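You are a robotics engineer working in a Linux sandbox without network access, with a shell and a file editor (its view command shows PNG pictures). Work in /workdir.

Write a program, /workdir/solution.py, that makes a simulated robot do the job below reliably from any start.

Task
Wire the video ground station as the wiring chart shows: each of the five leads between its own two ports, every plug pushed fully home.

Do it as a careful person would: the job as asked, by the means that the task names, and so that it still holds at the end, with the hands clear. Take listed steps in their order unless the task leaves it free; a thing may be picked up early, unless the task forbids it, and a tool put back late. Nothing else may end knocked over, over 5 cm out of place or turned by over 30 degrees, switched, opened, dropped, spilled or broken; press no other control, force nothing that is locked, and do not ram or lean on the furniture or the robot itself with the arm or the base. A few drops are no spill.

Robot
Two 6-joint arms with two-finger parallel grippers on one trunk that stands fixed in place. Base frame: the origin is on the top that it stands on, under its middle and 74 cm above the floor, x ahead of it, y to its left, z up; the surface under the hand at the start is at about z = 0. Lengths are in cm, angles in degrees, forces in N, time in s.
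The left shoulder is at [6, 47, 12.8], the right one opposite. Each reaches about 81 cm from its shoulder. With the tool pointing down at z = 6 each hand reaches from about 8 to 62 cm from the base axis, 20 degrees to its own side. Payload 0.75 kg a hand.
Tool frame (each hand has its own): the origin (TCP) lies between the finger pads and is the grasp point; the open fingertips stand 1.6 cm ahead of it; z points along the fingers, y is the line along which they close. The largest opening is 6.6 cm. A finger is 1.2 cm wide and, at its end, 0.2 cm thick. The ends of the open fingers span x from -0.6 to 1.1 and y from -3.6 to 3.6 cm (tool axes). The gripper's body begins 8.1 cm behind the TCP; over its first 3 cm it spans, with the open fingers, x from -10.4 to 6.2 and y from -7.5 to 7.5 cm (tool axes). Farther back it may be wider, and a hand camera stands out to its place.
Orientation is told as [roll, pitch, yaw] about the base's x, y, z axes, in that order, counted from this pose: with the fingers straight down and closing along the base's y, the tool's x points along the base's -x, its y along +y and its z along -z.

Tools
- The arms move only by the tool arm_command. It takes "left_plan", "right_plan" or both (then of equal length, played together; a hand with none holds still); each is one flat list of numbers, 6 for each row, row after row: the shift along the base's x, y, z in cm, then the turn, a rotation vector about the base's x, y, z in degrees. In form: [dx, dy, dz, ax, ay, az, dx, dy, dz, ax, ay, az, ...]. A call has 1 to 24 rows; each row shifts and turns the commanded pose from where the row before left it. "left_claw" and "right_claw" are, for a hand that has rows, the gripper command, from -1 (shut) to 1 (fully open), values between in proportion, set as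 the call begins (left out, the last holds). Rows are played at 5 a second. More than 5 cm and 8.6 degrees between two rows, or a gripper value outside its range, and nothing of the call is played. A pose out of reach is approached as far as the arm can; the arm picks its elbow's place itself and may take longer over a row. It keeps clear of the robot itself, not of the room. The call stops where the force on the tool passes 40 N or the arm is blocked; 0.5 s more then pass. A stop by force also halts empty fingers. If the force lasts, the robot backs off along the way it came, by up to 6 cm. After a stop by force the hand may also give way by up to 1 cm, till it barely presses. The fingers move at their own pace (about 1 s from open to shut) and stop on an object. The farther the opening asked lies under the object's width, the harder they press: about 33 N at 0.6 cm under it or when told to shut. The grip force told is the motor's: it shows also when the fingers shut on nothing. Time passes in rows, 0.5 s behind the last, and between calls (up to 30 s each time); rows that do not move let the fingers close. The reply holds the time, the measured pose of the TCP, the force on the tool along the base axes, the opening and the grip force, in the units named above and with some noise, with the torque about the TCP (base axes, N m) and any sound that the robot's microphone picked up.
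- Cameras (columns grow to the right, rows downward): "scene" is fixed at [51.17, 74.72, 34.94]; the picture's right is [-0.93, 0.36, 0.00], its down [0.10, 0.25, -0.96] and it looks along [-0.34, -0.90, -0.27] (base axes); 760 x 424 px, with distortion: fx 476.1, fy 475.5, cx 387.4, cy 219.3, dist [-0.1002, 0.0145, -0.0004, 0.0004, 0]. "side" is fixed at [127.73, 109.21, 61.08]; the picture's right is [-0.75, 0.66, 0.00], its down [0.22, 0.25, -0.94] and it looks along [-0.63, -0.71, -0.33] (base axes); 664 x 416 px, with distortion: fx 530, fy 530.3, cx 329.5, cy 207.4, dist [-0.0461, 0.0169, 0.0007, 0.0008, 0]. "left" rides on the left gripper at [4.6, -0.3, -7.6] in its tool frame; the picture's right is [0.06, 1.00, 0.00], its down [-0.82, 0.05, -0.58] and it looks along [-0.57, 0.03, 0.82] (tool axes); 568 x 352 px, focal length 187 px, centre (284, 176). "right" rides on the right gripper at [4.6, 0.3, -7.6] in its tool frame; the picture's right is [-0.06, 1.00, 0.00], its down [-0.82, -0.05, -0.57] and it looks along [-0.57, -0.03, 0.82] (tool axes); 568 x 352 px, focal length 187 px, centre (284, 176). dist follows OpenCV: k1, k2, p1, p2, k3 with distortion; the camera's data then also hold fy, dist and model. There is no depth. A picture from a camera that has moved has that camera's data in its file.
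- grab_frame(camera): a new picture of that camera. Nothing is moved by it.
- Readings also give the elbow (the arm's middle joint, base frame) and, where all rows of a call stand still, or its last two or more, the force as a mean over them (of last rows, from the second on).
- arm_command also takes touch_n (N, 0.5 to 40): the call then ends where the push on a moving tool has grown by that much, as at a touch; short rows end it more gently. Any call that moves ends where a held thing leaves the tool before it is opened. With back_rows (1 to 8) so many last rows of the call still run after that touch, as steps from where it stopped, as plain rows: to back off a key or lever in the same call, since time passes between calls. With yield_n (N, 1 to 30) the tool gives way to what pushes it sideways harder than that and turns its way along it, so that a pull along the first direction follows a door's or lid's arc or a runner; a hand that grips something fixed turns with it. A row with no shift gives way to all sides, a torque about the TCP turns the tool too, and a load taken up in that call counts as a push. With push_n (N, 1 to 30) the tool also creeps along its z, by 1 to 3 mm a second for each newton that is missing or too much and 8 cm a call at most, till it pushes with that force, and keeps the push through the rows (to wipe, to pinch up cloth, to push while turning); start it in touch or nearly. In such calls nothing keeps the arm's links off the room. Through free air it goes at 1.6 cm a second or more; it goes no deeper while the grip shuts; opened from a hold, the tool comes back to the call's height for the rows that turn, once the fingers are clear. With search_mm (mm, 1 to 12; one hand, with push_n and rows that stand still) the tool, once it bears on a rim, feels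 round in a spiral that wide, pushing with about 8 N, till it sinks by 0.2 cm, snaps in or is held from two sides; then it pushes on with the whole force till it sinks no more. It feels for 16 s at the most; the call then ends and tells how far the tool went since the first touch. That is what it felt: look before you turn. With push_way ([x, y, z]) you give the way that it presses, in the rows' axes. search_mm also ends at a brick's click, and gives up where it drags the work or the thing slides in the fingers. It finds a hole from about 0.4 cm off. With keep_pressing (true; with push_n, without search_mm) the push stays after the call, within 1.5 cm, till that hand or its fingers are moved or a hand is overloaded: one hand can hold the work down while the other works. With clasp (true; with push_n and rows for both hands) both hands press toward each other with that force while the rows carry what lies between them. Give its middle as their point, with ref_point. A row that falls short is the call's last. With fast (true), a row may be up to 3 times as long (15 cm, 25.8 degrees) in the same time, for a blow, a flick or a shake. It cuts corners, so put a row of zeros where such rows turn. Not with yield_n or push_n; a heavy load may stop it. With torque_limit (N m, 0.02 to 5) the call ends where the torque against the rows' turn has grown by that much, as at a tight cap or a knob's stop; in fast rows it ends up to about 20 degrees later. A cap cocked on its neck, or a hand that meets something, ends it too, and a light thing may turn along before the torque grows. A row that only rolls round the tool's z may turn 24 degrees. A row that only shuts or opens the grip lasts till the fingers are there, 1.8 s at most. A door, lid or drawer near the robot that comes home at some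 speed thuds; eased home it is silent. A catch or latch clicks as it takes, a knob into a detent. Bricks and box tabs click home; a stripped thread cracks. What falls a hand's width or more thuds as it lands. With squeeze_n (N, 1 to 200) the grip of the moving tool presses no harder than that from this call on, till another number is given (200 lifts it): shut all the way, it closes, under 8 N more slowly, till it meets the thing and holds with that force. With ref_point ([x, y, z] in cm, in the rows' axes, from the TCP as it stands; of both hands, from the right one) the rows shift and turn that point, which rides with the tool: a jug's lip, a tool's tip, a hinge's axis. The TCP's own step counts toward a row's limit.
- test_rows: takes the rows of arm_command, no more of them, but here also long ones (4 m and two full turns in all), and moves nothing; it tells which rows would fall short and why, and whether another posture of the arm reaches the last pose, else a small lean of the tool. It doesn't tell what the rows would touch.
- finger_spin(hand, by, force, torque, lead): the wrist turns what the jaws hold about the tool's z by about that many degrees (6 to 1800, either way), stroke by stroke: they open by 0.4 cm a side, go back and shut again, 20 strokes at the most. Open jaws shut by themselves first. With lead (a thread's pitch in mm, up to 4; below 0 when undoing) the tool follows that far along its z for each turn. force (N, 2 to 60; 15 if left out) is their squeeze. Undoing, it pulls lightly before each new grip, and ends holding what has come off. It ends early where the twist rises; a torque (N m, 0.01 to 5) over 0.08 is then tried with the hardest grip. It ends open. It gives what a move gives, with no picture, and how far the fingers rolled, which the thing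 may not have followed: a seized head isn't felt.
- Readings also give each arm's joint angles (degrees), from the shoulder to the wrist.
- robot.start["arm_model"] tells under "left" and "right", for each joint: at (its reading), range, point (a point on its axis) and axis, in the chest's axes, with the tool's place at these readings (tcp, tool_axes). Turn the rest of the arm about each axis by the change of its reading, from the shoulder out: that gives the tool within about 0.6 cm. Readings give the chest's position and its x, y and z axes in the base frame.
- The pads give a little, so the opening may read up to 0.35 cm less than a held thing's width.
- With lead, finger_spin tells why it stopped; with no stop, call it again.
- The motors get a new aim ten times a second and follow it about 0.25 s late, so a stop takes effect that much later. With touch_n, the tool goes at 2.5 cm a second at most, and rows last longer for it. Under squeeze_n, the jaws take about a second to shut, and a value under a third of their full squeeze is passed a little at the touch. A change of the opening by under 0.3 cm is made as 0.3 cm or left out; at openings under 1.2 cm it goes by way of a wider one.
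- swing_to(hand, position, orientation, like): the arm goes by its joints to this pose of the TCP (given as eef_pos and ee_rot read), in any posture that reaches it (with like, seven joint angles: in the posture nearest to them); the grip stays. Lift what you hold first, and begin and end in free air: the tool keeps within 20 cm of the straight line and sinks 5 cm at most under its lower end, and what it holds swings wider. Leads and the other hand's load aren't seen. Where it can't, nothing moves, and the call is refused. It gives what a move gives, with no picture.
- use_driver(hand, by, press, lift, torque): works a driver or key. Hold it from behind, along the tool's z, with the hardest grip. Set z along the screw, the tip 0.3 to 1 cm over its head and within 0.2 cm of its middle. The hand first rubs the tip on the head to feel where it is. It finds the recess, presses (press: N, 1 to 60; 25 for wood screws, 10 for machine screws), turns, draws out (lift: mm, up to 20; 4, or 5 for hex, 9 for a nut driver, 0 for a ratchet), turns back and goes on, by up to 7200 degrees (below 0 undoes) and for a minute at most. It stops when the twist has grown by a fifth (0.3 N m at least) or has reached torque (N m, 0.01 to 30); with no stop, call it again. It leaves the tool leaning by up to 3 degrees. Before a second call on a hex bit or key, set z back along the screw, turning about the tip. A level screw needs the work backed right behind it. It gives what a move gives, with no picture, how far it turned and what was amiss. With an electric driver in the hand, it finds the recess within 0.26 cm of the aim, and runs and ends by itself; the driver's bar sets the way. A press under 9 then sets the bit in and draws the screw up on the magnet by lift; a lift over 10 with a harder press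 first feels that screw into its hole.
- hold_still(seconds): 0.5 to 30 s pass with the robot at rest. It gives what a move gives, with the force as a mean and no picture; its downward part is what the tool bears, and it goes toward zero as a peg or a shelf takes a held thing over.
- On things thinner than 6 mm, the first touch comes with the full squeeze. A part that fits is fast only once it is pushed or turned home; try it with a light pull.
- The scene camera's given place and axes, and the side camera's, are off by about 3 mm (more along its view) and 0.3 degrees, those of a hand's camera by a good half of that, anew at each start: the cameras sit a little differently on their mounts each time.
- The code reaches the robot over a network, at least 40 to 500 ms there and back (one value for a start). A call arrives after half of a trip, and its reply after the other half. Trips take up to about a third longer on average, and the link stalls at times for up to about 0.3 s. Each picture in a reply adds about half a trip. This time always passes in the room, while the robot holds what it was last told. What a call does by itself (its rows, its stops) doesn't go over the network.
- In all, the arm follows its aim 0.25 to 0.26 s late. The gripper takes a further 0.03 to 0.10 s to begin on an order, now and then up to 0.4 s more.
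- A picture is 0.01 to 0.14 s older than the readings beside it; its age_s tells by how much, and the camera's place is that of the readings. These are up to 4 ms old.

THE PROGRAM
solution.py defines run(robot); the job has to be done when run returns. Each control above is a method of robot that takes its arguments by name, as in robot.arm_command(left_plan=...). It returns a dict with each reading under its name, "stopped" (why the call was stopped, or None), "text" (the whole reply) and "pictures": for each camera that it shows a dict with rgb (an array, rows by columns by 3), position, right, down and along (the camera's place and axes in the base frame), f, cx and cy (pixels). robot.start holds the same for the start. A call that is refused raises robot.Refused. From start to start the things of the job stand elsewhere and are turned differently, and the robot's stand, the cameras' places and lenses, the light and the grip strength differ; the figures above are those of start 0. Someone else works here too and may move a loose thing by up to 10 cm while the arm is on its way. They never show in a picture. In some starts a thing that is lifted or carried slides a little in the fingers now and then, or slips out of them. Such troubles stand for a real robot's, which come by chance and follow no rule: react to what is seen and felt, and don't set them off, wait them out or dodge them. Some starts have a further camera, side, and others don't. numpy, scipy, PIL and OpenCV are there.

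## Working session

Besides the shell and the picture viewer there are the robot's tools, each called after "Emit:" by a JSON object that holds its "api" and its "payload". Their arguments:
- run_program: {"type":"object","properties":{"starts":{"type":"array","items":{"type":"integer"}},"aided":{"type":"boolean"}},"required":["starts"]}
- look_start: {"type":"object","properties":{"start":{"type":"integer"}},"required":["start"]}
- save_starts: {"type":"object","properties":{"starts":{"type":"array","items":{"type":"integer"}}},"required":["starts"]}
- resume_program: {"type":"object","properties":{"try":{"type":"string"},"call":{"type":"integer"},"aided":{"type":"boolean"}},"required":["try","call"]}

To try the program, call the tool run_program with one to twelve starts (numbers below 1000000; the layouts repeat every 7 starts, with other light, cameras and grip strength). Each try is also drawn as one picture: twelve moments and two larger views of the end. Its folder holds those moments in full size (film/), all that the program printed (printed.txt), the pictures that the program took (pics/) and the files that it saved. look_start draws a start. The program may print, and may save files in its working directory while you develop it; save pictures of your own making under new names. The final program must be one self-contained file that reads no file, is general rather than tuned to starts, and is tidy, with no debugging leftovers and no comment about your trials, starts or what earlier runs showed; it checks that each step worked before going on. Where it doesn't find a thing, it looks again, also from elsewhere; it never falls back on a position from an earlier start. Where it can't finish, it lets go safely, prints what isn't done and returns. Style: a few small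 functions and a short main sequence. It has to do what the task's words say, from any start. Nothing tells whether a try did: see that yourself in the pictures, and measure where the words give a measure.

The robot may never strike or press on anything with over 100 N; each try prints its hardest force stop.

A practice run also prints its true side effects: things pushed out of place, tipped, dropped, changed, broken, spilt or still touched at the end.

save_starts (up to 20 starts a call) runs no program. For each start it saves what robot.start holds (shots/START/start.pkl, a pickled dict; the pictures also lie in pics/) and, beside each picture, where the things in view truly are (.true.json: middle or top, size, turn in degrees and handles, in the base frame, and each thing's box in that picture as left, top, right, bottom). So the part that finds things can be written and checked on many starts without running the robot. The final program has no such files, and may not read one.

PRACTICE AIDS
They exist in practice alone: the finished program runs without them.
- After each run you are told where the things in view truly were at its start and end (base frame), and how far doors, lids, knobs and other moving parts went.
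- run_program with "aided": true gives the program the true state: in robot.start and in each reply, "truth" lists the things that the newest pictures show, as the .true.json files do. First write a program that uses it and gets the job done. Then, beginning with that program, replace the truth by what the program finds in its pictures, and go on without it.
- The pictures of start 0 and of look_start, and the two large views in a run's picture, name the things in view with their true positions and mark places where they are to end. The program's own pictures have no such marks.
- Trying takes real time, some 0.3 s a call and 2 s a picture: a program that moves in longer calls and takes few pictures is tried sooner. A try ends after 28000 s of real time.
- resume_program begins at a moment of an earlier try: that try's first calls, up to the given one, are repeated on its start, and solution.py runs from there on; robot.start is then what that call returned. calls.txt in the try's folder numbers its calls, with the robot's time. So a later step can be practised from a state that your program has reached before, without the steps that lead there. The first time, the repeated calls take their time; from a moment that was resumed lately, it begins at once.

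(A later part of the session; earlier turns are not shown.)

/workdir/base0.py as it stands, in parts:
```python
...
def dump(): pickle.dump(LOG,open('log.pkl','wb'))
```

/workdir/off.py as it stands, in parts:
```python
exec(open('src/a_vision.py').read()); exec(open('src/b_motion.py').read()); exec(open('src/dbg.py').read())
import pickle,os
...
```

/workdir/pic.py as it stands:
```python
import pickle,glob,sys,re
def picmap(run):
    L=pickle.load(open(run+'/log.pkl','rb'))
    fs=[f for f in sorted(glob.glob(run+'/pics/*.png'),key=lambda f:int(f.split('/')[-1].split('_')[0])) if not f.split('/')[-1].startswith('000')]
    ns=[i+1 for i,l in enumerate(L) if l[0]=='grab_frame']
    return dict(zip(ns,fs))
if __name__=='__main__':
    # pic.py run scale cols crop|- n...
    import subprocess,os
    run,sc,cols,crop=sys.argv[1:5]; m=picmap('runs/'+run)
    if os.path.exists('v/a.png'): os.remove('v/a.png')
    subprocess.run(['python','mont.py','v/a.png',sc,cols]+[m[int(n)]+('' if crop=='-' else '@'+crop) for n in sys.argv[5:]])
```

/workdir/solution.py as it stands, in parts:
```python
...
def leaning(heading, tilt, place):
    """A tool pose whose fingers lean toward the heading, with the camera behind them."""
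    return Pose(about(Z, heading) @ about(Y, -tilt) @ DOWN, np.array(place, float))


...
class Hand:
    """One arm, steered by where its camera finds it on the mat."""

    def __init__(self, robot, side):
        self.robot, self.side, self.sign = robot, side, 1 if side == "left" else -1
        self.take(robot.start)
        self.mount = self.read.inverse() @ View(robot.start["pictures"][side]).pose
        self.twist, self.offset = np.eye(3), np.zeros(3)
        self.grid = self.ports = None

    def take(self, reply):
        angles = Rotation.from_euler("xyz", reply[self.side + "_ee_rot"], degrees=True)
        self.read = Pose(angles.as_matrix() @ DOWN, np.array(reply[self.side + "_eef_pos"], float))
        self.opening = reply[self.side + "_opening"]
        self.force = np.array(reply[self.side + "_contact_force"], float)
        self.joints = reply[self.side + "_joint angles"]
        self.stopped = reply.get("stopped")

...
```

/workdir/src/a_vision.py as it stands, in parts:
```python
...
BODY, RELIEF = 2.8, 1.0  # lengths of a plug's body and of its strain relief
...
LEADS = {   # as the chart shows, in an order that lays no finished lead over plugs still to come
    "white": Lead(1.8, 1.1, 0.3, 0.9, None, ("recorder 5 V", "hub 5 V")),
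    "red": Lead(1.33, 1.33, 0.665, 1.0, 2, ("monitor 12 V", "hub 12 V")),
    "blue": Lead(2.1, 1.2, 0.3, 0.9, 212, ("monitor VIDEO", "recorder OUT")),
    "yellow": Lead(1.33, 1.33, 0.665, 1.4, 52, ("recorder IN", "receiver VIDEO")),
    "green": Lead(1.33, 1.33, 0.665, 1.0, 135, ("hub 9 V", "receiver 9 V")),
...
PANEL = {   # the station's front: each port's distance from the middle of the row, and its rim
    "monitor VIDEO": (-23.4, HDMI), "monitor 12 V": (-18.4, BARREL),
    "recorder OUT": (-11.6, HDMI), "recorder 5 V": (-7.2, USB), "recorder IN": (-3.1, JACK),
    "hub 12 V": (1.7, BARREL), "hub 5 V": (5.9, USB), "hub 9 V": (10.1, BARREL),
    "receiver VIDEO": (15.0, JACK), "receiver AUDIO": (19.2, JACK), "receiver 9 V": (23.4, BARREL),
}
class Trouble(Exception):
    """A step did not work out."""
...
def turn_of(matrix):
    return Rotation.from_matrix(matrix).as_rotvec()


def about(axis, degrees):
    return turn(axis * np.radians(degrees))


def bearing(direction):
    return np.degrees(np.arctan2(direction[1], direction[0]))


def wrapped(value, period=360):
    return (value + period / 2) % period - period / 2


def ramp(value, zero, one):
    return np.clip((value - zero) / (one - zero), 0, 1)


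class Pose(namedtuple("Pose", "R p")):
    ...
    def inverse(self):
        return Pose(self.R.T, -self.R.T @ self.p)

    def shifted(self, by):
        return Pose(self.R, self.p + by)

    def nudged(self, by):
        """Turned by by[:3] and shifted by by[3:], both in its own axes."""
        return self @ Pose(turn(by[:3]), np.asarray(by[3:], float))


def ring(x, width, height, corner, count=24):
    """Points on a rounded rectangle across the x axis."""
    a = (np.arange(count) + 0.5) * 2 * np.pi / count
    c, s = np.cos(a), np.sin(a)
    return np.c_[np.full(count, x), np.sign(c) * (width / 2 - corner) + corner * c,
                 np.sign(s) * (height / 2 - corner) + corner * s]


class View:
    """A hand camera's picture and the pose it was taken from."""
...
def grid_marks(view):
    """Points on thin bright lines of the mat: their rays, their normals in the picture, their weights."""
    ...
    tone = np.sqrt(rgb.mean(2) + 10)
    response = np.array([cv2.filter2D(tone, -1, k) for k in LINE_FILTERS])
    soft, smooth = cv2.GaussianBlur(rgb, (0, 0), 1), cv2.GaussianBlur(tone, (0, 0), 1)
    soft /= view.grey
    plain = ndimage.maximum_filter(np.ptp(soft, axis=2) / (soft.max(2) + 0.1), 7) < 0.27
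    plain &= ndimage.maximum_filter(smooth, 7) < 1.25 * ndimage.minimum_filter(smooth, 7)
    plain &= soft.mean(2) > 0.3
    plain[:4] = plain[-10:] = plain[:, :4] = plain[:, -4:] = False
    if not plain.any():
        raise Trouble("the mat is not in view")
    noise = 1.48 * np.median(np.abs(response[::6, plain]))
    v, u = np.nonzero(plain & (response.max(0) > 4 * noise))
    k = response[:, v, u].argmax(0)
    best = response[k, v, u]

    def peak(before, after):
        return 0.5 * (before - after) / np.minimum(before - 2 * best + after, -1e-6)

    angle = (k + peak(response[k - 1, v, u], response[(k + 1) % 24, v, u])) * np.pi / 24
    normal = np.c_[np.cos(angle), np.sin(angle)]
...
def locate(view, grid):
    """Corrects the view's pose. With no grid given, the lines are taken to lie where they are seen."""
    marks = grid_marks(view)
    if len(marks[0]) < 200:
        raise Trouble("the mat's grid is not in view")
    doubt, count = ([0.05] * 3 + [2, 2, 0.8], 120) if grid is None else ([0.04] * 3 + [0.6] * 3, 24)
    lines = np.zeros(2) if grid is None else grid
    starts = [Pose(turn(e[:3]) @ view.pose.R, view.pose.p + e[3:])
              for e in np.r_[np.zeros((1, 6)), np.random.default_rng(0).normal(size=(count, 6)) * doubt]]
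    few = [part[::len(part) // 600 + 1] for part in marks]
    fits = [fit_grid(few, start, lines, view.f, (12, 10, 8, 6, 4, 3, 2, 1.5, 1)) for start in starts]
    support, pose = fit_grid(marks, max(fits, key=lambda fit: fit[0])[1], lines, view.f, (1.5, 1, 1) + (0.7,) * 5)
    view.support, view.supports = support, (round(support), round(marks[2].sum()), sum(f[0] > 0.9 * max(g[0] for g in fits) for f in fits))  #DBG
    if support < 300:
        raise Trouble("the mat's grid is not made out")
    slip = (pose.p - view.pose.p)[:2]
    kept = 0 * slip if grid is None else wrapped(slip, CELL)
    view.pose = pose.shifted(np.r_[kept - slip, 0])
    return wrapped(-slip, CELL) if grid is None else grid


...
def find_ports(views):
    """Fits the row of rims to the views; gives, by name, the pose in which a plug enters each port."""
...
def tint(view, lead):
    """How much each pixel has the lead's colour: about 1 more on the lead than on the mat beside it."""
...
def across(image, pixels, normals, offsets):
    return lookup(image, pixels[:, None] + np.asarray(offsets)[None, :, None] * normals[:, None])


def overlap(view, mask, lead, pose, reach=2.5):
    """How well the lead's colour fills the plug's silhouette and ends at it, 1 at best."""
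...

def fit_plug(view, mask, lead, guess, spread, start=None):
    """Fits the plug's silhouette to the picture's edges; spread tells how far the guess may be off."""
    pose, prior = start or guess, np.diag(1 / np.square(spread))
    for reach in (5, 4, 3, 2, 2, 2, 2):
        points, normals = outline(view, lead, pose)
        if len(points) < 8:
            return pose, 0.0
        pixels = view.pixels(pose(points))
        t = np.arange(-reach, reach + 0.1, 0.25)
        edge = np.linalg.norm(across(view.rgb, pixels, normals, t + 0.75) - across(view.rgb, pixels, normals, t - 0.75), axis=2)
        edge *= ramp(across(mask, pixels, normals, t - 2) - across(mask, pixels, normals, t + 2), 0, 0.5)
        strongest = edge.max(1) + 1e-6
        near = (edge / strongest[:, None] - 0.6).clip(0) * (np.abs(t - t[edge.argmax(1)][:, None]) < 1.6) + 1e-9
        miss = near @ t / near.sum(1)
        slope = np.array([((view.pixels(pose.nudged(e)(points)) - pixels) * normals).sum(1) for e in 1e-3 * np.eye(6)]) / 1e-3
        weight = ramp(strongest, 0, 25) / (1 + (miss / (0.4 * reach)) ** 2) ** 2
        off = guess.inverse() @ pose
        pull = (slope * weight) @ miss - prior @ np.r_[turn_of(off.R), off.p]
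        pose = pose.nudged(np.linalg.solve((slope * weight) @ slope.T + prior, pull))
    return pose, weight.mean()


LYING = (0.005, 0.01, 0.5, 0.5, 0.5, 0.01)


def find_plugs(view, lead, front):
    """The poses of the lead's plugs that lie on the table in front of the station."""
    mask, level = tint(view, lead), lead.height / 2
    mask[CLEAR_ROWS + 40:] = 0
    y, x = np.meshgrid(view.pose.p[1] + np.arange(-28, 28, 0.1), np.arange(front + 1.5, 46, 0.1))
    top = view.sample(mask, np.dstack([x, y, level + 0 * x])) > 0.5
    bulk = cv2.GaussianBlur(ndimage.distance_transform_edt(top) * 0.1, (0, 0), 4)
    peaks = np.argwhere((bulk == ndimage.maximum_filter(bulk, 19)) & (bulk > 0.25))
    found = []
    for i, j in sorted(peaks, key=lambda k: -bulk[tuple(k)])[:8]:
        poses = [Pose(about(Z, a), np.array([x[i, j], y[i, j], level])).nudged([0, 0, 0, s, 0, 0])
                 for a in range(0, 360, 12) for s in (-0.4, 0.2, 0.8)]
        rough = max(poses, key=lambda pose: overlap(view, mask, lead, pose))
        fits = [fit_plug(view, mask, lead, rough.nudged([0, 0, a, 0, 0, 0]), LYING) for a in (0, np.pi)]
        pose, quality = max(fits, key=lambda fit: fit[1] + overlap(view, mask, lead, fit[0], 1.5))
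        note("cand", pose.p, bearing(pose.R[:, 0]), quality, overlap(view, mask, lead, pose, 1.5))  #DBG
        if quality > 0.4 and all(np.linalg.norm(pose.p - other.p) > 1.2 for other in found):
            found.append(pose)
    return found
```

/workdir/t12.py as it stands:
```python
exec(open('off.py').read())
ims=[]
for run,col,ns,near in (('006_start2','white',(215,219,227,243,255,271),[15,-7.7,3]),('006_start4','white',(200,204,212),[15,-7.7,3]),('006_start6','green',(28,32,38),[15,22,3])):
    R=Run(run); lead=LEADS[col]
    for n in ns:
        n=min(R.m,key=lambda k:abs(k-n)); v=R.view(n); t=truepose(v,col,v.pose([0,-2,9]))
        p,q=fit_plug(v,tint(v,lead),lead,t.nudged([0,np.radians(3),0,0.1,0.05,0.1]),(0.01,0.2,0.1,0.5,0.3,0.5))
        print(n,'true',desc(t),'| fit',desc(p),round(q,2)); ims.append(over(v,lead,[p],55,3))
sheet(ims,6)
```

View /workdir/v/a.png

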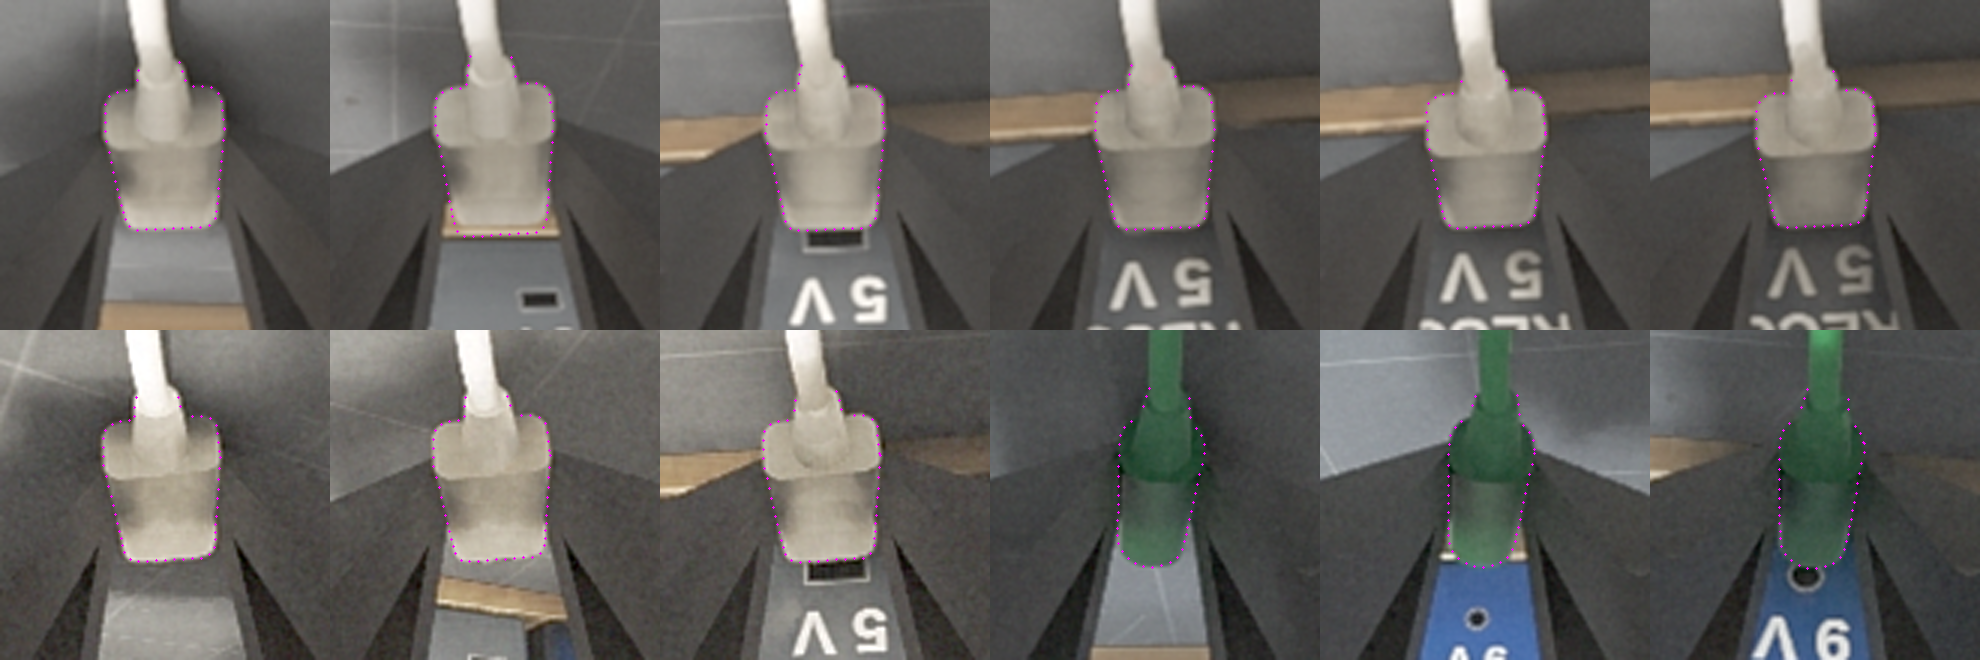

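```bash
cd /workdir && grep -h -B1 -A1 "^look" runs/006_start2/notes.txt | grep -o "o=[0-9.]*" | sort | uniq -c | sort -rn | head -8; python - <<'EOF'
s=open('src/a_vision.py').read()
s=s.replace('''        edge *= ramp(across(mask, pixels, normals, t - 2) - across(mask, pixels, normals, t + 2), 0, 0.5)
''','''        inside = np.minimum(across(mask, pixels, normals, t - 1.75), across(mask, pixels, normals, t - 3))
        edge *= ramp(inside - across(mask, pixels, normals, t + 2), 0, 0.5)
''')
s=s.replace('''def fit_plug(view, mask, lead, guess, spread, start=None):
    """Fits the plug's silhouette to the picture's edges; spread tells how far the guess may be off."""
    pose, prior = start or guess, np.diag(1 / np.square(spread))
''','''def fit_plug(view, mask, lead, guess, spread):
    """Fits the plug's silhouette to the picture's edges; spread tells how far the guess may be off."""
    pose, prior = guess, np.diag(1 / np.square(spread))
''')
s=s.replace("    return pose, weight.mean()\n","    return pose, overlap(view, mask, lead, pose, 1.5)\n")
s=s.replace('''        pose, quality = max(fits, key=lambda fit: fit[1] + overlap(view, mask, lead, fit[0], 1.5))
        note("cand", pose.p, bearing(pose.R[:, 0]), quality, overlap(view, mask, lead, pose, 1.5))  #DBG
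        if quality > 0.4 and''','''        pose, match = max(fits, key=lambda fit: fit[1])
        note("cand", pose.p, bearing(pose.R[:, 0]) % 360, [round(float(f[1]), 2) for f in fits])  #DBG
        if match > 0.6 and''')
s=s.replace('''LYING = (0.005, 0.01, 0.5, 0.5, 0.5, 0.01)
''','''LYING = (0.005, 0.01, 0.5, 0.5, 0.5, 0.01)  # doubt of a plug's roll, pitch, yaw (rad) and x, y, z: flat on the mat
LOOSE = (0.01, 0.2, 0.2, 0.5, 0.5, 0.5)      # and where it need not lie flat
''')
open('src/a_vision.py','w').write(s)
EOF
cat > src/b_motion.py <<'EOF'


# ---------------------------------------------------------------- the hands

DOWN = np.diag([-1.0, 1, -1])
WIDEST = 6.6
FINGERTIPS = np.array([0.5, 0, 1.6])    # in the tool's frame
HULL = [(x, y, z) for y, z, xs in ((7.5, -8.1, (-10.4, 6.2)), (3.5, -3, (-1, 2))) for x in xs for y in (-y, y)]
STILL = np.zeros(6)


def leaning(heading, tilt, place):
    """A tool pose whose fingers lean toward the heading, with the camera behind them."""
    return Pose(about(Z, heading) @ about(Y, -tilt) @ DOWN, np.array(place, float))


def step_between(start, end):
    """The row that leads from one pose to another."""
    return np.r_[end.p - start.p, np.degrees(turn_of(end.R @ start.R.T))]


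class Hand:
    """One arm, steered by where its camera finds it on the mat."""

    def __init__(self, robot, side):
        self.robot, self.side, self.sign = robot, side, 1 if side == "left" else -1
        self.take(robot.start)
        self.mount = self.read.inverse() @ View(robot.start["pictures"][side]).pose
        self.twist, self.offset = np.eye(3), np.zeros(3)
        self.grid = self.ports = self.partner = None
        self.sent, self.parked = STILL, False

    def take(self, reply):
        angles = Rotation.from_euler("xyz", reply[self.side + "_ee_rot"], degrees=True)
        self.read = Pose(angles.as_matrix() @ DOWN, np.array(reply[self.side + "_eef_pos"], float))
        self.opening = reply[self.side + "_opening"]
        self.force = np.array(reply[self.side + "_contact_force"], float)
        self.stopped = reply.get("stopped")

    @property
    def pose(self):
        return Pose(self.twist @ self.read.R, self.read.p + self.offset)

    @property
    def front(self):
        return max(port.p[0] for port in self.ports.values())

    def look(self):
        view = View(self.robot.grab_frame(camera=self.side)["pictures"][self.side])
        self.read = view.pose @ self.mount.inverse()
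        view.pose = self.pose @ self.mount
        self.grid = locate(view, self.grid)
        true = view.pose @ self.mount.inverse()
        self.twist, self.offset = true.R @ self.read.R.T, true.p - self.read.p
        note("look", self.robot.n, view.supports[:2], "tcp", true.p, "twist", np.degrees(turn_of(self.twist)), "off", self.offset)  #DBG
        return view

    def play(self, rows, **options):
        if self.parked:
            self.partner.park()
            self.parked = False
        for first in range(0, len(rows), 24):
            plan = {self.side + "_plan": [float(n) for n in np.ravel(rows[first:first + 24])]}
            self.take(self.robot.arm_command(**plan, **options))
            self.sent = self.sent + np.sum(rows[first:first + 24], axis=0)
            if self.stopped:
                return

    def move(self, *path, pace=2.5, rest=0, **options):
        rows = []
        for start, end in zip((self.pose,) + path, path):
            step = step_between(start, end)
            count = int(max(np.linalg.norm(step[:3]) / pace, np.linalg.norm(step[3:]) / 8)) + 1
            rows += [step / count] * count
        self.play(rows + [STILL] * rest, **options)

    def over(self, pose, height):
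        """A path to the pose that keeps at that height on the way."""
        ends = (self.pose, pose)
        if np.linalg.norm(step_between(*ends)[:2]) < 1:
            return (pose,)
        return (*(end.shifted(max(height - end.p[2], 0) * Z) for end in ends), pose)

    def look_from(self, pose):
        self.move(*self.over(pose, 8), rest=1)
        return self.look()

    def reaches(self, *path):
        rows = [step_between(start, end) for start, end in zip((self.pose,) + path, path)]
        reply = self.robot.test_rows(**{self.side + "_plan": [float(n) for n in np.ravel(rows)]})
        note("test", self.side, path[-1].p, reply["text"][:200].replace("\n", " | "))  #DBG
        return "fall short" not in reply["text"]

    def clears(self, pose):
        """Whether the gripper keeps off the devices, their aerials and the screen."""
        x, _, z = pose(HULL).T
        return np.all(z > np.select([x > self.front + 1, x > self.front - 2.5], [0, 8.5], 15.5))

    def grip(self, opening):
        self.play([STILL] * 2, **{self.side + "_claw": 2 * min(opening, WIDEST) / WIDEST - 1})

    def lower(self, pose):
        """Sinks to the pose, or to just where the fingers touch."""
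        self.move(pose.shifted(0.7 * Z), pace=0.4, touch_n=12)
        idle = self.force[2]
        for _ in range(14):
            if self.stopped or self.force[2] - idle > 4:
                return self.play([np.r_[0.1 * Z, 0, 0, 0]])
            if self.pose.p[2] < pose.p[2]:
                return
            self.play([np.r_[-0.12 * Z, 0, 0, 0]])

    def swing_clear(self):
        self.take(self.robot.swing_to(hand=self.side, position=[28, 36 * self.sign, 22], orientation=[0, 0, 180]))
        self.parked = True

    def park(self):
        if not self.parked:
            self.move(*self.over(leaning(180, 0, [28, 36 * self.sign, 22]), 12), pace=4)
            self.parked = True
EOF
cat > src/c_job.py <<'EOF'


# ---------------------------------------------------------------- finding things

def survey(hand):
    """Finds the ports as this hand's camera sees them, from farther back if need be."""
    for back in (0, 3, 6):
        try:
            hand.grid = None
            hand.look_from(leaning(180, 0, [26 + back, 14 * hand.sign, 13 + back / 2]))
            spots = [(20, 24, 9), (18, 18, 7), (20, 12, 9), (18, 6, 7), (20, 0, 9)]
            hand.ports = find_ports([hand.look_from(leaning(180, 25, [x + back, y * hand.sign, z])) for x, y, z in spots])
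            note("port", hand.ports["hub 5 V"].p - np.r_[hand.grid, 0])  #DBG
            return
        except Trouble as trouble:
            print(f"{hand.side} hand: {trouble}")
    raise Trouble("the station is not found")


def hand_for(hands, y):
    """The hand on that side; in the middle, the one that is at work."""
    return max(hands, key=lambda hand: hand.sign * y - 6 * hand.parked)


def search(hands, lead, around, count):
    """Looks over the table, from around that y outward, till so many loose plugs of the lead are seen."""
    spots = [(x, y) for x in (9, 17, 24) for y in (-38, -26, -14, 0, 14, 26, 38) if x < 24 or y]
    found = []
    for x, y in sorted(spots, key=lambda spot: spot[0] + abs(spot[1] - around)):
        hand = hand_for(hands, y)
        if hand.opening < 4:
            hand.grip(WIDEST)
        view = hand.look_from(leaning(180, 15, [hand.front + x, y, 12]))
        for plug in find_plugs(view, lead, hand.front):
            if all(np.linalg.norm(plug.p - other.p) > 2.5 for other in found):
                found.append(plug)
        if len(found) >= count:
            break
    if not found:
        raise Trouble("no loose plug is found")
    return found[:count]


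def close_look(hand, lead, near):
    """The pose of the plug that lies about there, seen from close above."""
    heading = 180 + np.clip(wrapped(bearing(near.R[:, 0]) - 180), -15, 15)
    view = hand.look_from(leaning(heading, 20, [max(near.p[0], hand.front + 4), near.p[1], 7]))
    plugs = [plug for plug in find_plugs(view, lead, hand.front) if np.linalg.norm(plug.p - near.p) < 3.5]
    if not plugs:
        raise Trouble("the plug is not where it was seen")
    return refit(view, lead, min(plugs, key=lambda plug: np.linalg.norm(plug.p - near.p)))


def refit(view, lead, guess):
    """The plug's pose in a near view: flat on the mat, unless it is clearly propped up."""
    mask = tint(view, lead)
    loose, match = fit_plug(view, mask, lead, guess, LOOSE)
    note("refit", match, _desc(loose), _true(lead, loose))  #DBG
    if match < 0.4:
        raise Trouble("the plug is not where it was seen")
    if abs(loose.R[2, 0]) > 0.08 or loose.p[2] > lead.height / 2 + 0.25:
        return loose
    flat = Pose(about(Z, bearing(loose.R[:, 0])), np.r_[loose.p[:2], lead.height / 2])
    return fit_plug(view, mask, lead, flat, LYING)[0]


def at_port(hand, lead, port):
    """The pose of the lead's plug in that port and how far it is from home, or None if there is none."""
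    home = port @ ahead(-BODY / 2)
    view = hand.look_from(leaning(180, 25, home.p + [1.5, 0, 4.5]))
    mask = tint(view, lead)
    fits = [fit_plug(view, mask, lead, home @ ahead(-out), (0.01, 0.03, 0.03, 0.5, 0.1, 0.04)) for out in (0, 0.5)]
    plug, match = max(fits, key=lambda fit: fit[1])
    note("at_port", match, (home.inverse() @ plug).p, _desc(plug), _true(lead, plug))  #DBG
    return (plug, -(home.inverse() @ plug).p[0]) if match > 0.5 else None


# ---------------------------------------------------------------- handling a plug

Hold = namedtuple("Hold", "swerve tilt")    # the hand's turn from the plug's heading, and its lean
HOLDS = [Hold(swerve, 30) for swerve in (0, 15, -15, 30, -30)]   # these serve for plugging in
MAKESHIFTS = [Hold(swerve, 5) for swerve in (0, 30, -30, 180, 150, -150)]


def straddling(lead, plug, hold):
    """The tool pose with the fingertips beside the plug, down to its underside."""
    tips = plug([0.1, 0, 0]) + (0.6 * np.sin(np.radians(hold.tilt)) - lead.height / 2) * Z
    return leaning(bearing(plug.R[:, 0]) + hold.swerve, hold.tilt, tips) @ Pose(np.eye(3), -FINGERTIPS)


def choose_hold(hands, lead, plug, name):
    """The hand and hold to take the plug with, and whether they also bring it into the port."""
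    order = sorted(hands, key=lambda hand: -hand.sign * hand.ports[name].p[1])
    serving = [hand for hand in order if hand is order[0] or abs(hand.ports[name].p[1]) < 4.5]
    for holds, able in ((HOLDS, serving), (HOLDS + MAKESHIFTS, order)):
        for hold in holds:
            for hand in able:
                pose = straddling(lead, plug, hold)
                if hand.clears(pose) and hand.reaches(pose.shifted(6 * Z), pose):
                    return hand, hold, able is serving
    raise Trouble("the plug lies out of reach")


def pick(hand, lead, plug, hold):
    """Takes the plug; gives its pose in the tool's frame."""
    hand.grip(lead.width + 1.1 + 0.03 * abs(wrapped(hold.swerve, 180)))
    plug = refit(hand.look_from(straddling(lead, plug, hold).shifted(3 * Z)), lead, plug)
    above = straddling(lead, plug, hold).shifted(1.6 * Z)
    hand.move(above)
    plug = refit(hand.look(), lead, plug)
    hand.lower(straddling(lead, plug, hold).shifted(-0.3 * Z))
    note("bottom", step_between(straddling(lead, plug, hold), hand.pose))  #DBG
    hand.grip(0)
    if not -0.45 < hand.opening - lead.width < 0.1:
        raise Trouble("the fingers did not close on the plug alone")
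    view = hand.look()
    between = plug.inverse() @ hand.pose
    aligned = about(Z, wrapped(bearing(hand.pose.R[:, 1]) - 90 - bearing(plug.R[:, 0]), 180)) @ plug.R
    plug = refit(view, lead, Pose(aligned, plug([0, between(FINGERTIPS)[1], 0])))
    note("held", _desc(plug), _true(lead, plug))  #DBG
    return hand.pose.inverse() @ plug


def recheck(hand, lead, grip):
    """The plug's pose in the tool's frame, measured anew if it has slid in the fingers."""
    view = hand.look()
    if hand.opening < lead.width - 0.5:
        raise Trouble("the plug slipped out")
    mask, expected = tint(view, lead), hand.pose @ grip
    plug, match = fit_plug(view, mask, lead, expected, LOOSE)
    slid = expected.inverse() @ plug
    note("recheck", match, overlap(view, mask, lead, expected, 1.5), slid.p, np.degrees(turn_of(slid.R)), _desc(expected), _true(lead, plug))  #DBG
    if match < 0.4 or np.linalg.norm(slid.p) > 0.6 or abs(plug.R[2] @ hand.pose.R[:, 2]) > 2:
        raise Trouble("the plug has shifted in the fingers")
    if np.linalg.norm(slid.p) > 0.12 or np.linalg.norm(turn_of(slid.R)) > 0.07:
        return hand.pose.inverse() @ plug
    return grip


def line_up(hand, tip, port):
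    """Brings the tip before the port, always by the same stroke, so that the joints' friction repeats."""
    for _ in range(8):
        if np.abs((port.inverse() @ hand.pose @ tip).p - [-0.5, 0, 0]).dot([0.2, 1, 1]) < 0.11:
            return
        hand.move(*(port @ ahead(-gap) @ tip.inverse() for gap in (2, 0.5)), pace=0.5, rest=1)


def lean_on(hand, tip, port, step, enough):
    """Pushes or pulls in small steps, keeping the plug straight, till enough(depth, load); then eases off."""
    start, sent, idle = hand.pose, hand.sent, hand.force
    for _ in range(45):
        at = port.inverse() @ hand.pose @ tip
        load = abs((hand.force - idle) @ port.R[:, 0])
        note("lean", at.p, np.degrees(turn_of(at.R)), hand.force - idle)  #DBG
        if enough(at.p[0], load) or load > 26 or hand.stopped:
            break
        aside = at.p[1:] - at.p[1:].clip(-0.03, 0.03)
        hand.move(port @ Pose(np.eye(3), at.p + np.r_[step, -aside]) @ tip.inverse(), rest=1)
    if not hand.stopped:
        hand.play([(step_between(start, hand.pose) - hand.sent + sent) / 5] * 5 + [STILL])
    return (port.inverse() @ hand.pose @ tip).p[0]


def insert(hand, lead, grip, port):
    """Carries the held plug to the port and pushes it home."""
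    def tip():
        return grip @ ahead(BODY / 2 + lead.pin)

    def enough(depth, load):
        return depth > lead.pin - 0.12 and load > 14 or depth > lead.pin + 0.2 or depth < 0.1 and load > 10

    hand.move(*hand.over(port @ ahead(-3) @ tip().inverse(), 7.5), pace=1.5, rest=1)
    for miss in ((0, 0), (0, 0), (0, 0.1), (0, -0.1)):
        aim = port.nudged([0, 0, 0, 0, *miss])
        for _ in range(2):
            grip = recheck(hand, lead, grip)
            line_up(hand, tip(), aim)
        lean_on(hand, tip(), aim, 0.3, enough)
        grip = recheck(hand, lead, grip)
        if (port.inverse() @ hand.pose @ tip()).p[0] > lead.pin - 0.14:
            return
        lean_on(hand, tip(), aim, -0.3, lambda depth, load: depth < -0.5)
    raise Trouble("the plug does not go home")


def set_down(hand, lead, place, hold):
    """Lays the held plug on the mat, pointing at the station."""
    pose = straddling(lead, Pose(about(Z, 180), np.r_[place[:2], lead.height / 2]), hold)
    hand.move(hand.pose.shifted(1.5 * X))
    hand.move(*hand.over(pose.shifted(2 * Z), 6), pace=1.5)
    hand.lower(pose)


def let_go(hand, lead):
    hand.grip(lead.width + 1.1)
    hand.move(hand.pose.shifted([0.5, 0, 3.5]), pace=1)


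def connect(hands, lead, plug, name):
    """Takes the plug and pushes it home in that port, or else lays it down where it is easier to take."""
    hand, hold, direct = choose_hold(hands, lead, plug, name)
    if plug.p[2] < 2:
        plug = close_look(hand, lead, plug)
        hand, hold, direct = choose_hold(hands, lead, plug, name)
    port = hand.ports[name]
    try:
        grip = pick(hand, lead, plug, hold)
        try:
            if not direct:
                raise Trouble("the plug needs another hold")
            insert(hand, lead, grip, port)
        except Trouble:
            y = plug.p[1] if port.p[1] * plug.p[1] > 0 else 0
            set_down(hand, lead, [hand.front + 9, y], Hold(hold.swerve // 150 * 180 % 360, hold.tilt))
            raise
    finally:
        let_go(hand, lead)
    return hand


# ---------------------------------------------------------------- the job

def next_pair(hands, lead, names):
    """The loose plug and the free port to do next: left to left, right to right, and away from the other plug."""
    ys = {name: hands[0].ports[name].p[1] for name in names}
    plugs = search(hands, lead, 1.3 * np.mean(list(ys.values())), len(names))
    if len(plugs) == 1:
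        return plugs[0], min(names, key=lambda name: abs(ys[name] - plugs[0].p[1]))
    plugs.sort(key=lambda plug: plug.p[1])
    names = sorted(names, key=ys.get)
    first = max((0, 1), key=lambda k: abs(ys[names[k]] - plugs[1 - k].p[1]))
    return plugs[first], names[first]


def is_home(hands, lead, name):
    """Looks at the port; a plug that hangs in it short of home is pushed again."""
    for again in (True, False):
        hand = hand_for(hands, 3 * hands[0].ports[name].p[1])
        seen = at_port(hand, lead, hand.ports[name])
        if seen is None or seen[1] < 0.16:
            return seen is not None
        if again:
            connect(hands, lead, seen[0], name)
    return False


def wire(hands, colour, todo):
    """Plugs the lead into those of its ports that are still to do."""
    lead = LEADS[colour]
    for _ in range(8):
        names = [name for name in lead.ports if name in todo]
        if not names:
            return
        try:
            plug, name = next_pair(hands, lead, names)
            note("JOB", colour, name, _desc(plug), _true(lead, plug))  #DBG
            connect(hands, lead, plug, name)
            if is_home(hands, lead, name):
                todo.remove(name)
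        except Trouble as trouble:
            print(f"{colour} lead: {trouble}")


def run(robot):
    hands = left, right = Hand(robot, "left"), Hand(robot, "right")
    left.partner, right.partner = right, left
    leads = {name: lead for lead in LEADS.values() for name in lead.ports}
    todo = set(leads)
    try:
        for hand in hands:
            hand.swing_clear()
        for hand in hands:
            survey(hand)
        for _ in range(2):
            for colour in LEADS:
                wire(hands, colour, todo)
            todo = {name for name in reversed(PANEL) if name in leads and not is_home(hands, leads[name], name)}
            if not todo:
                break
    except (Trouble, robot.Refused) as trouble:
        print(trouble)
    for hand in hands:
        hand.park()
    print("Not plugged in: " + ", ".join(sorted(todo)) if todo else "All five leads are wired.")
EOF
python - <<'EOF'
s=open('/workdir/src/a_vision.py').read()
s=s.replace('''def ring(x,''','''def ahead(distance):
    return Pose(np.eye(3), distance * X)


def ring(x,''')
s=s.replace('''    marks = grid_marks(view)
    if len(marks[0]) < 200:
        raise Trouble("the mat's grid is not in view")
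''','''    marks = grid_marks(view)
''')
s=s.replace('''    if support < 300:
        raise Trouble("the mat's grid is not made out")
''','''    if support < 300:
        if grid is None:
            raise Trouble("the mat's grid is not made out")
        return grid
''')
s=s.replace('''    if not plain.any():
        raise Trouble("the mat is not in view")
    noise = 1.48 * np.median(np.abs(response[::6, plain]))
''','''    noise = 1.48 * np.median(np.abs(response[::6, plain])) if plain.any() else 1
''')
s=s.replace('''    """Corrects the view's pose. With no grid given, the lines are taken to lie where they are seen."""''','''    """Corrects the view's pose if enough of the mat shows. With no grid given, its lines lie where they are seen."""''')
open('/workdir/src/a_vision.py','w').write(s)
EOF
cat > src/dbg.py <<'EOF'


import pickle as _pickle, time as _time, builtins as _b, traceback as _tb
np.set_printoptions(precision=2, suppress=True, linewidth=220, legacy='1.25')
_LOG, _NOTES, _S = [], [], {}
def note(*a):
    _NOTES.append(' '.join(('%.2f' % x if isinstance(x, (float, np.floating)) else str(x)) for x in a))
def print(*a):
    if 'spy' in _S: note('PRINT', *a); _b.print('#%d' % _S['spy'].n, *a)
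    else: _b.print(*a)
class _Spy:
    def __init__(s, robot): s._r = robot; s.start = robot.start; s.Refused = robot.Refused; s.n = 0; s.truth = robot.start.get('truth'); _S['spy'] = s
    def __getattr__(s, name):
        def call(**k):
            s.n += 1
            try: r = getattr(s._r, name)(**k)
            except Exception as e: _LOG.append(('refused', k, {'text': str(e)})); note('REFUSED', name, e); raise
            _LOG.append((name, k, {a: b for a, b in r.items() if a != 'pictures'}))
            if r.get('truth'): s.truth = r['truth']
            if name == 'grab_frame': _S['side'] = k['camera']
            if 't' in r and name != 'test_rows':
                h = k.get('hand') or ('left' if 'left_plan' in k else 'right')
                extra = [l[:150] for l in r['text'].split('\n') if not l.startswith(('left_', 'right_', 'chest', 't:', 'left joints', 'right joints', 'stops so far'))]
                d = np.reshape(k.get(h + '_plan', [0] * 6), (-1, 6))
                note(f"  #{s.n} t={r['t']:.0f} {h[0]} {len(d)}x", d.sum(0), f"p={r[h+'_eef_pos']} r={r[h+'_ee_rot']} F={r[h+'_contact_force']} o={r[h+'_opening']} w={r[h+'_joint angles'][-1]}", extra or '')
            return r
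        return call
def _dump():
    open('notes.txt', 'w').write('\n'.join(_NOTES) + '\n'); _pickle.dump(_LOG, open('log.pkl', 'wb'))
def _desc(p): return f"{p.p} hd {bearing(p.R[:,0])%360:.1f} pitch {np.degrees(np.arcsin(-p.R[2,0])):.1f}"
def _true(lead, pose):
    if 'spy' not in _S: return ''
    colour = [c for c in LEADS if LEADS[c] is lead][0]
    T = [t for t in _S['spy'].truth or [] if t['name'] == colour + ' plug']
    if not T: return ''
    grid = _S['hands'][_S['side']].grid
    off = np.r_[wrapped(grid - [0.5, 2.0], 5), 0]
    c = pose([(lead.pin - 1) / 2, 0, 0]) - off
    t = min(T, key=lambda t: np.linalg.norm(np.array(t['centre']) - c))
    return f"TRUE d={c - t['centre']} yaw {(t['yaw'] + 90) % 360} pitch {90 - t['tilt']}"
_init = Hand.__init__
def _new(s, robot, side): _init(s, robot, side); _S.setdefault('hands', {})[side] = s
Hand.__init__ = _new
if 'run' in globals():
    _run = run
    def run(robot):
        try: _run(_Spy(robot))
        except BaseException: note(_tb.format_exc()); raise
        finally: _dump()
EOF
cat > build.sh <<'EOF'
#!/bin/bash
cd /workdir
if [ "$1" = final ]; then cat src/a_vision.py src/b_motion.py src/c_job.py | grep -v '#DBG$' > solution.py
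else cat src/a_vision.py src/b_motion.py src/c_job.py src/dbg.py $2 > solution.py; fi
python -c "exec(open('solution.py').read())" && wc -l solution.py
EOF
chmod +x build.sh; ./build.sh; sed -i "s#exec(open('src/dbg.py').read())#exec(open('src/c_job.py').read()); exec(open('src/dbg.py').read())#" off.py; python t12.py
```

```text
     60 o=1.15
     24 o=1.65
     18 o=1.96
     14 o=6.61
     12 o=2.55
      9 o=1.99
      5 o=1.68
      4 o=3.36
835 solution.py
217 true [21.75 -4.21  0.6 ] hd 191.0 pitch -0.0 roll 0.0 | fit [21.76 -4.25  0.61] hd 191.3 pitch -0.4 roll 0.1 0.93
219 true [21.35 -4.81  3.7 ] hd 192.0 pitch -1.0 roll 0.0 | fit [21.31 -4.81  3.82] hd 191.3 pitch -8.2 roll 0.2 0.89
227 true [15.45 -7.6   3.6 ] hd 180.0 pitch -0.0 roll 0.0 | fit [15.46 -7.67  3.6 ] hd 179.9 pitch -0.8 roll 0.1 0.92
243 true [14.65 -7.8   3.7 ] hd 179.0 pitch 1.0 roll 0.0 | fit [14.68 -7.83  3.7 ] hd 179.0 pitch 0.2 roll 0.0 0.95
255 true [14.45 -7.8   3.7 ] hd 178.0 pitch 4.0 roll 0.0 | fit [14.46 -7.82  3.79] hd 178.1 pitch 3.0 roll -0.1 0.95
271 true [14.15 -7.8   3.7 ] hd 179.0 pitch 4.0 roll 0.0 | fit [14.15 -7.79  3.77] hd 178.8 pitch 3.5 roll -0.2 0.92
202 true [24.26 -5.93  0.6 ] hd 211.0 pitch -0.0 roll 0.0 | fit [24.24 -5.98  0.58] hd 211.0 pitch -0.6 roll -0.1 0.93
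204 true [23.86 -6.13  3.8 ] hd 212.0 pitch -2.0 roll 0.0 | fit [23.81 -6.18  3.81] hd 211.7 pitch -2.6 roll -0.1 0.9
212 true [15.45 -7.6   3.5 ] hd 180.0 pitch -0.0 roll 0.0 | fit [15.41 -7.61  3.56] hd 180.3 pitch -1.1 roll -0.2 0.93
30 true [22.3 21.5  0.7] hd 170.0 pitch -0.0 roll 0.0 | fit [22.22 21.5   0.68] hd 169.4 pitch -1.2 roll -0.0 0.44
32 true [21.9 21.4  4.9] hd 169.0 pitch -1.0 roll 0.0 | fit [21.78 21.34  4.84] hd 169.5 pitch -1.8 roll 0.0 0.33
38 true [15.4 22.8  3.4] hd 180.0 pitch -1.0 roll 0.0 | fit [15.24 22.79  3.33] hd 180.8 pitch -3.5 roll -0.0 0.45
```

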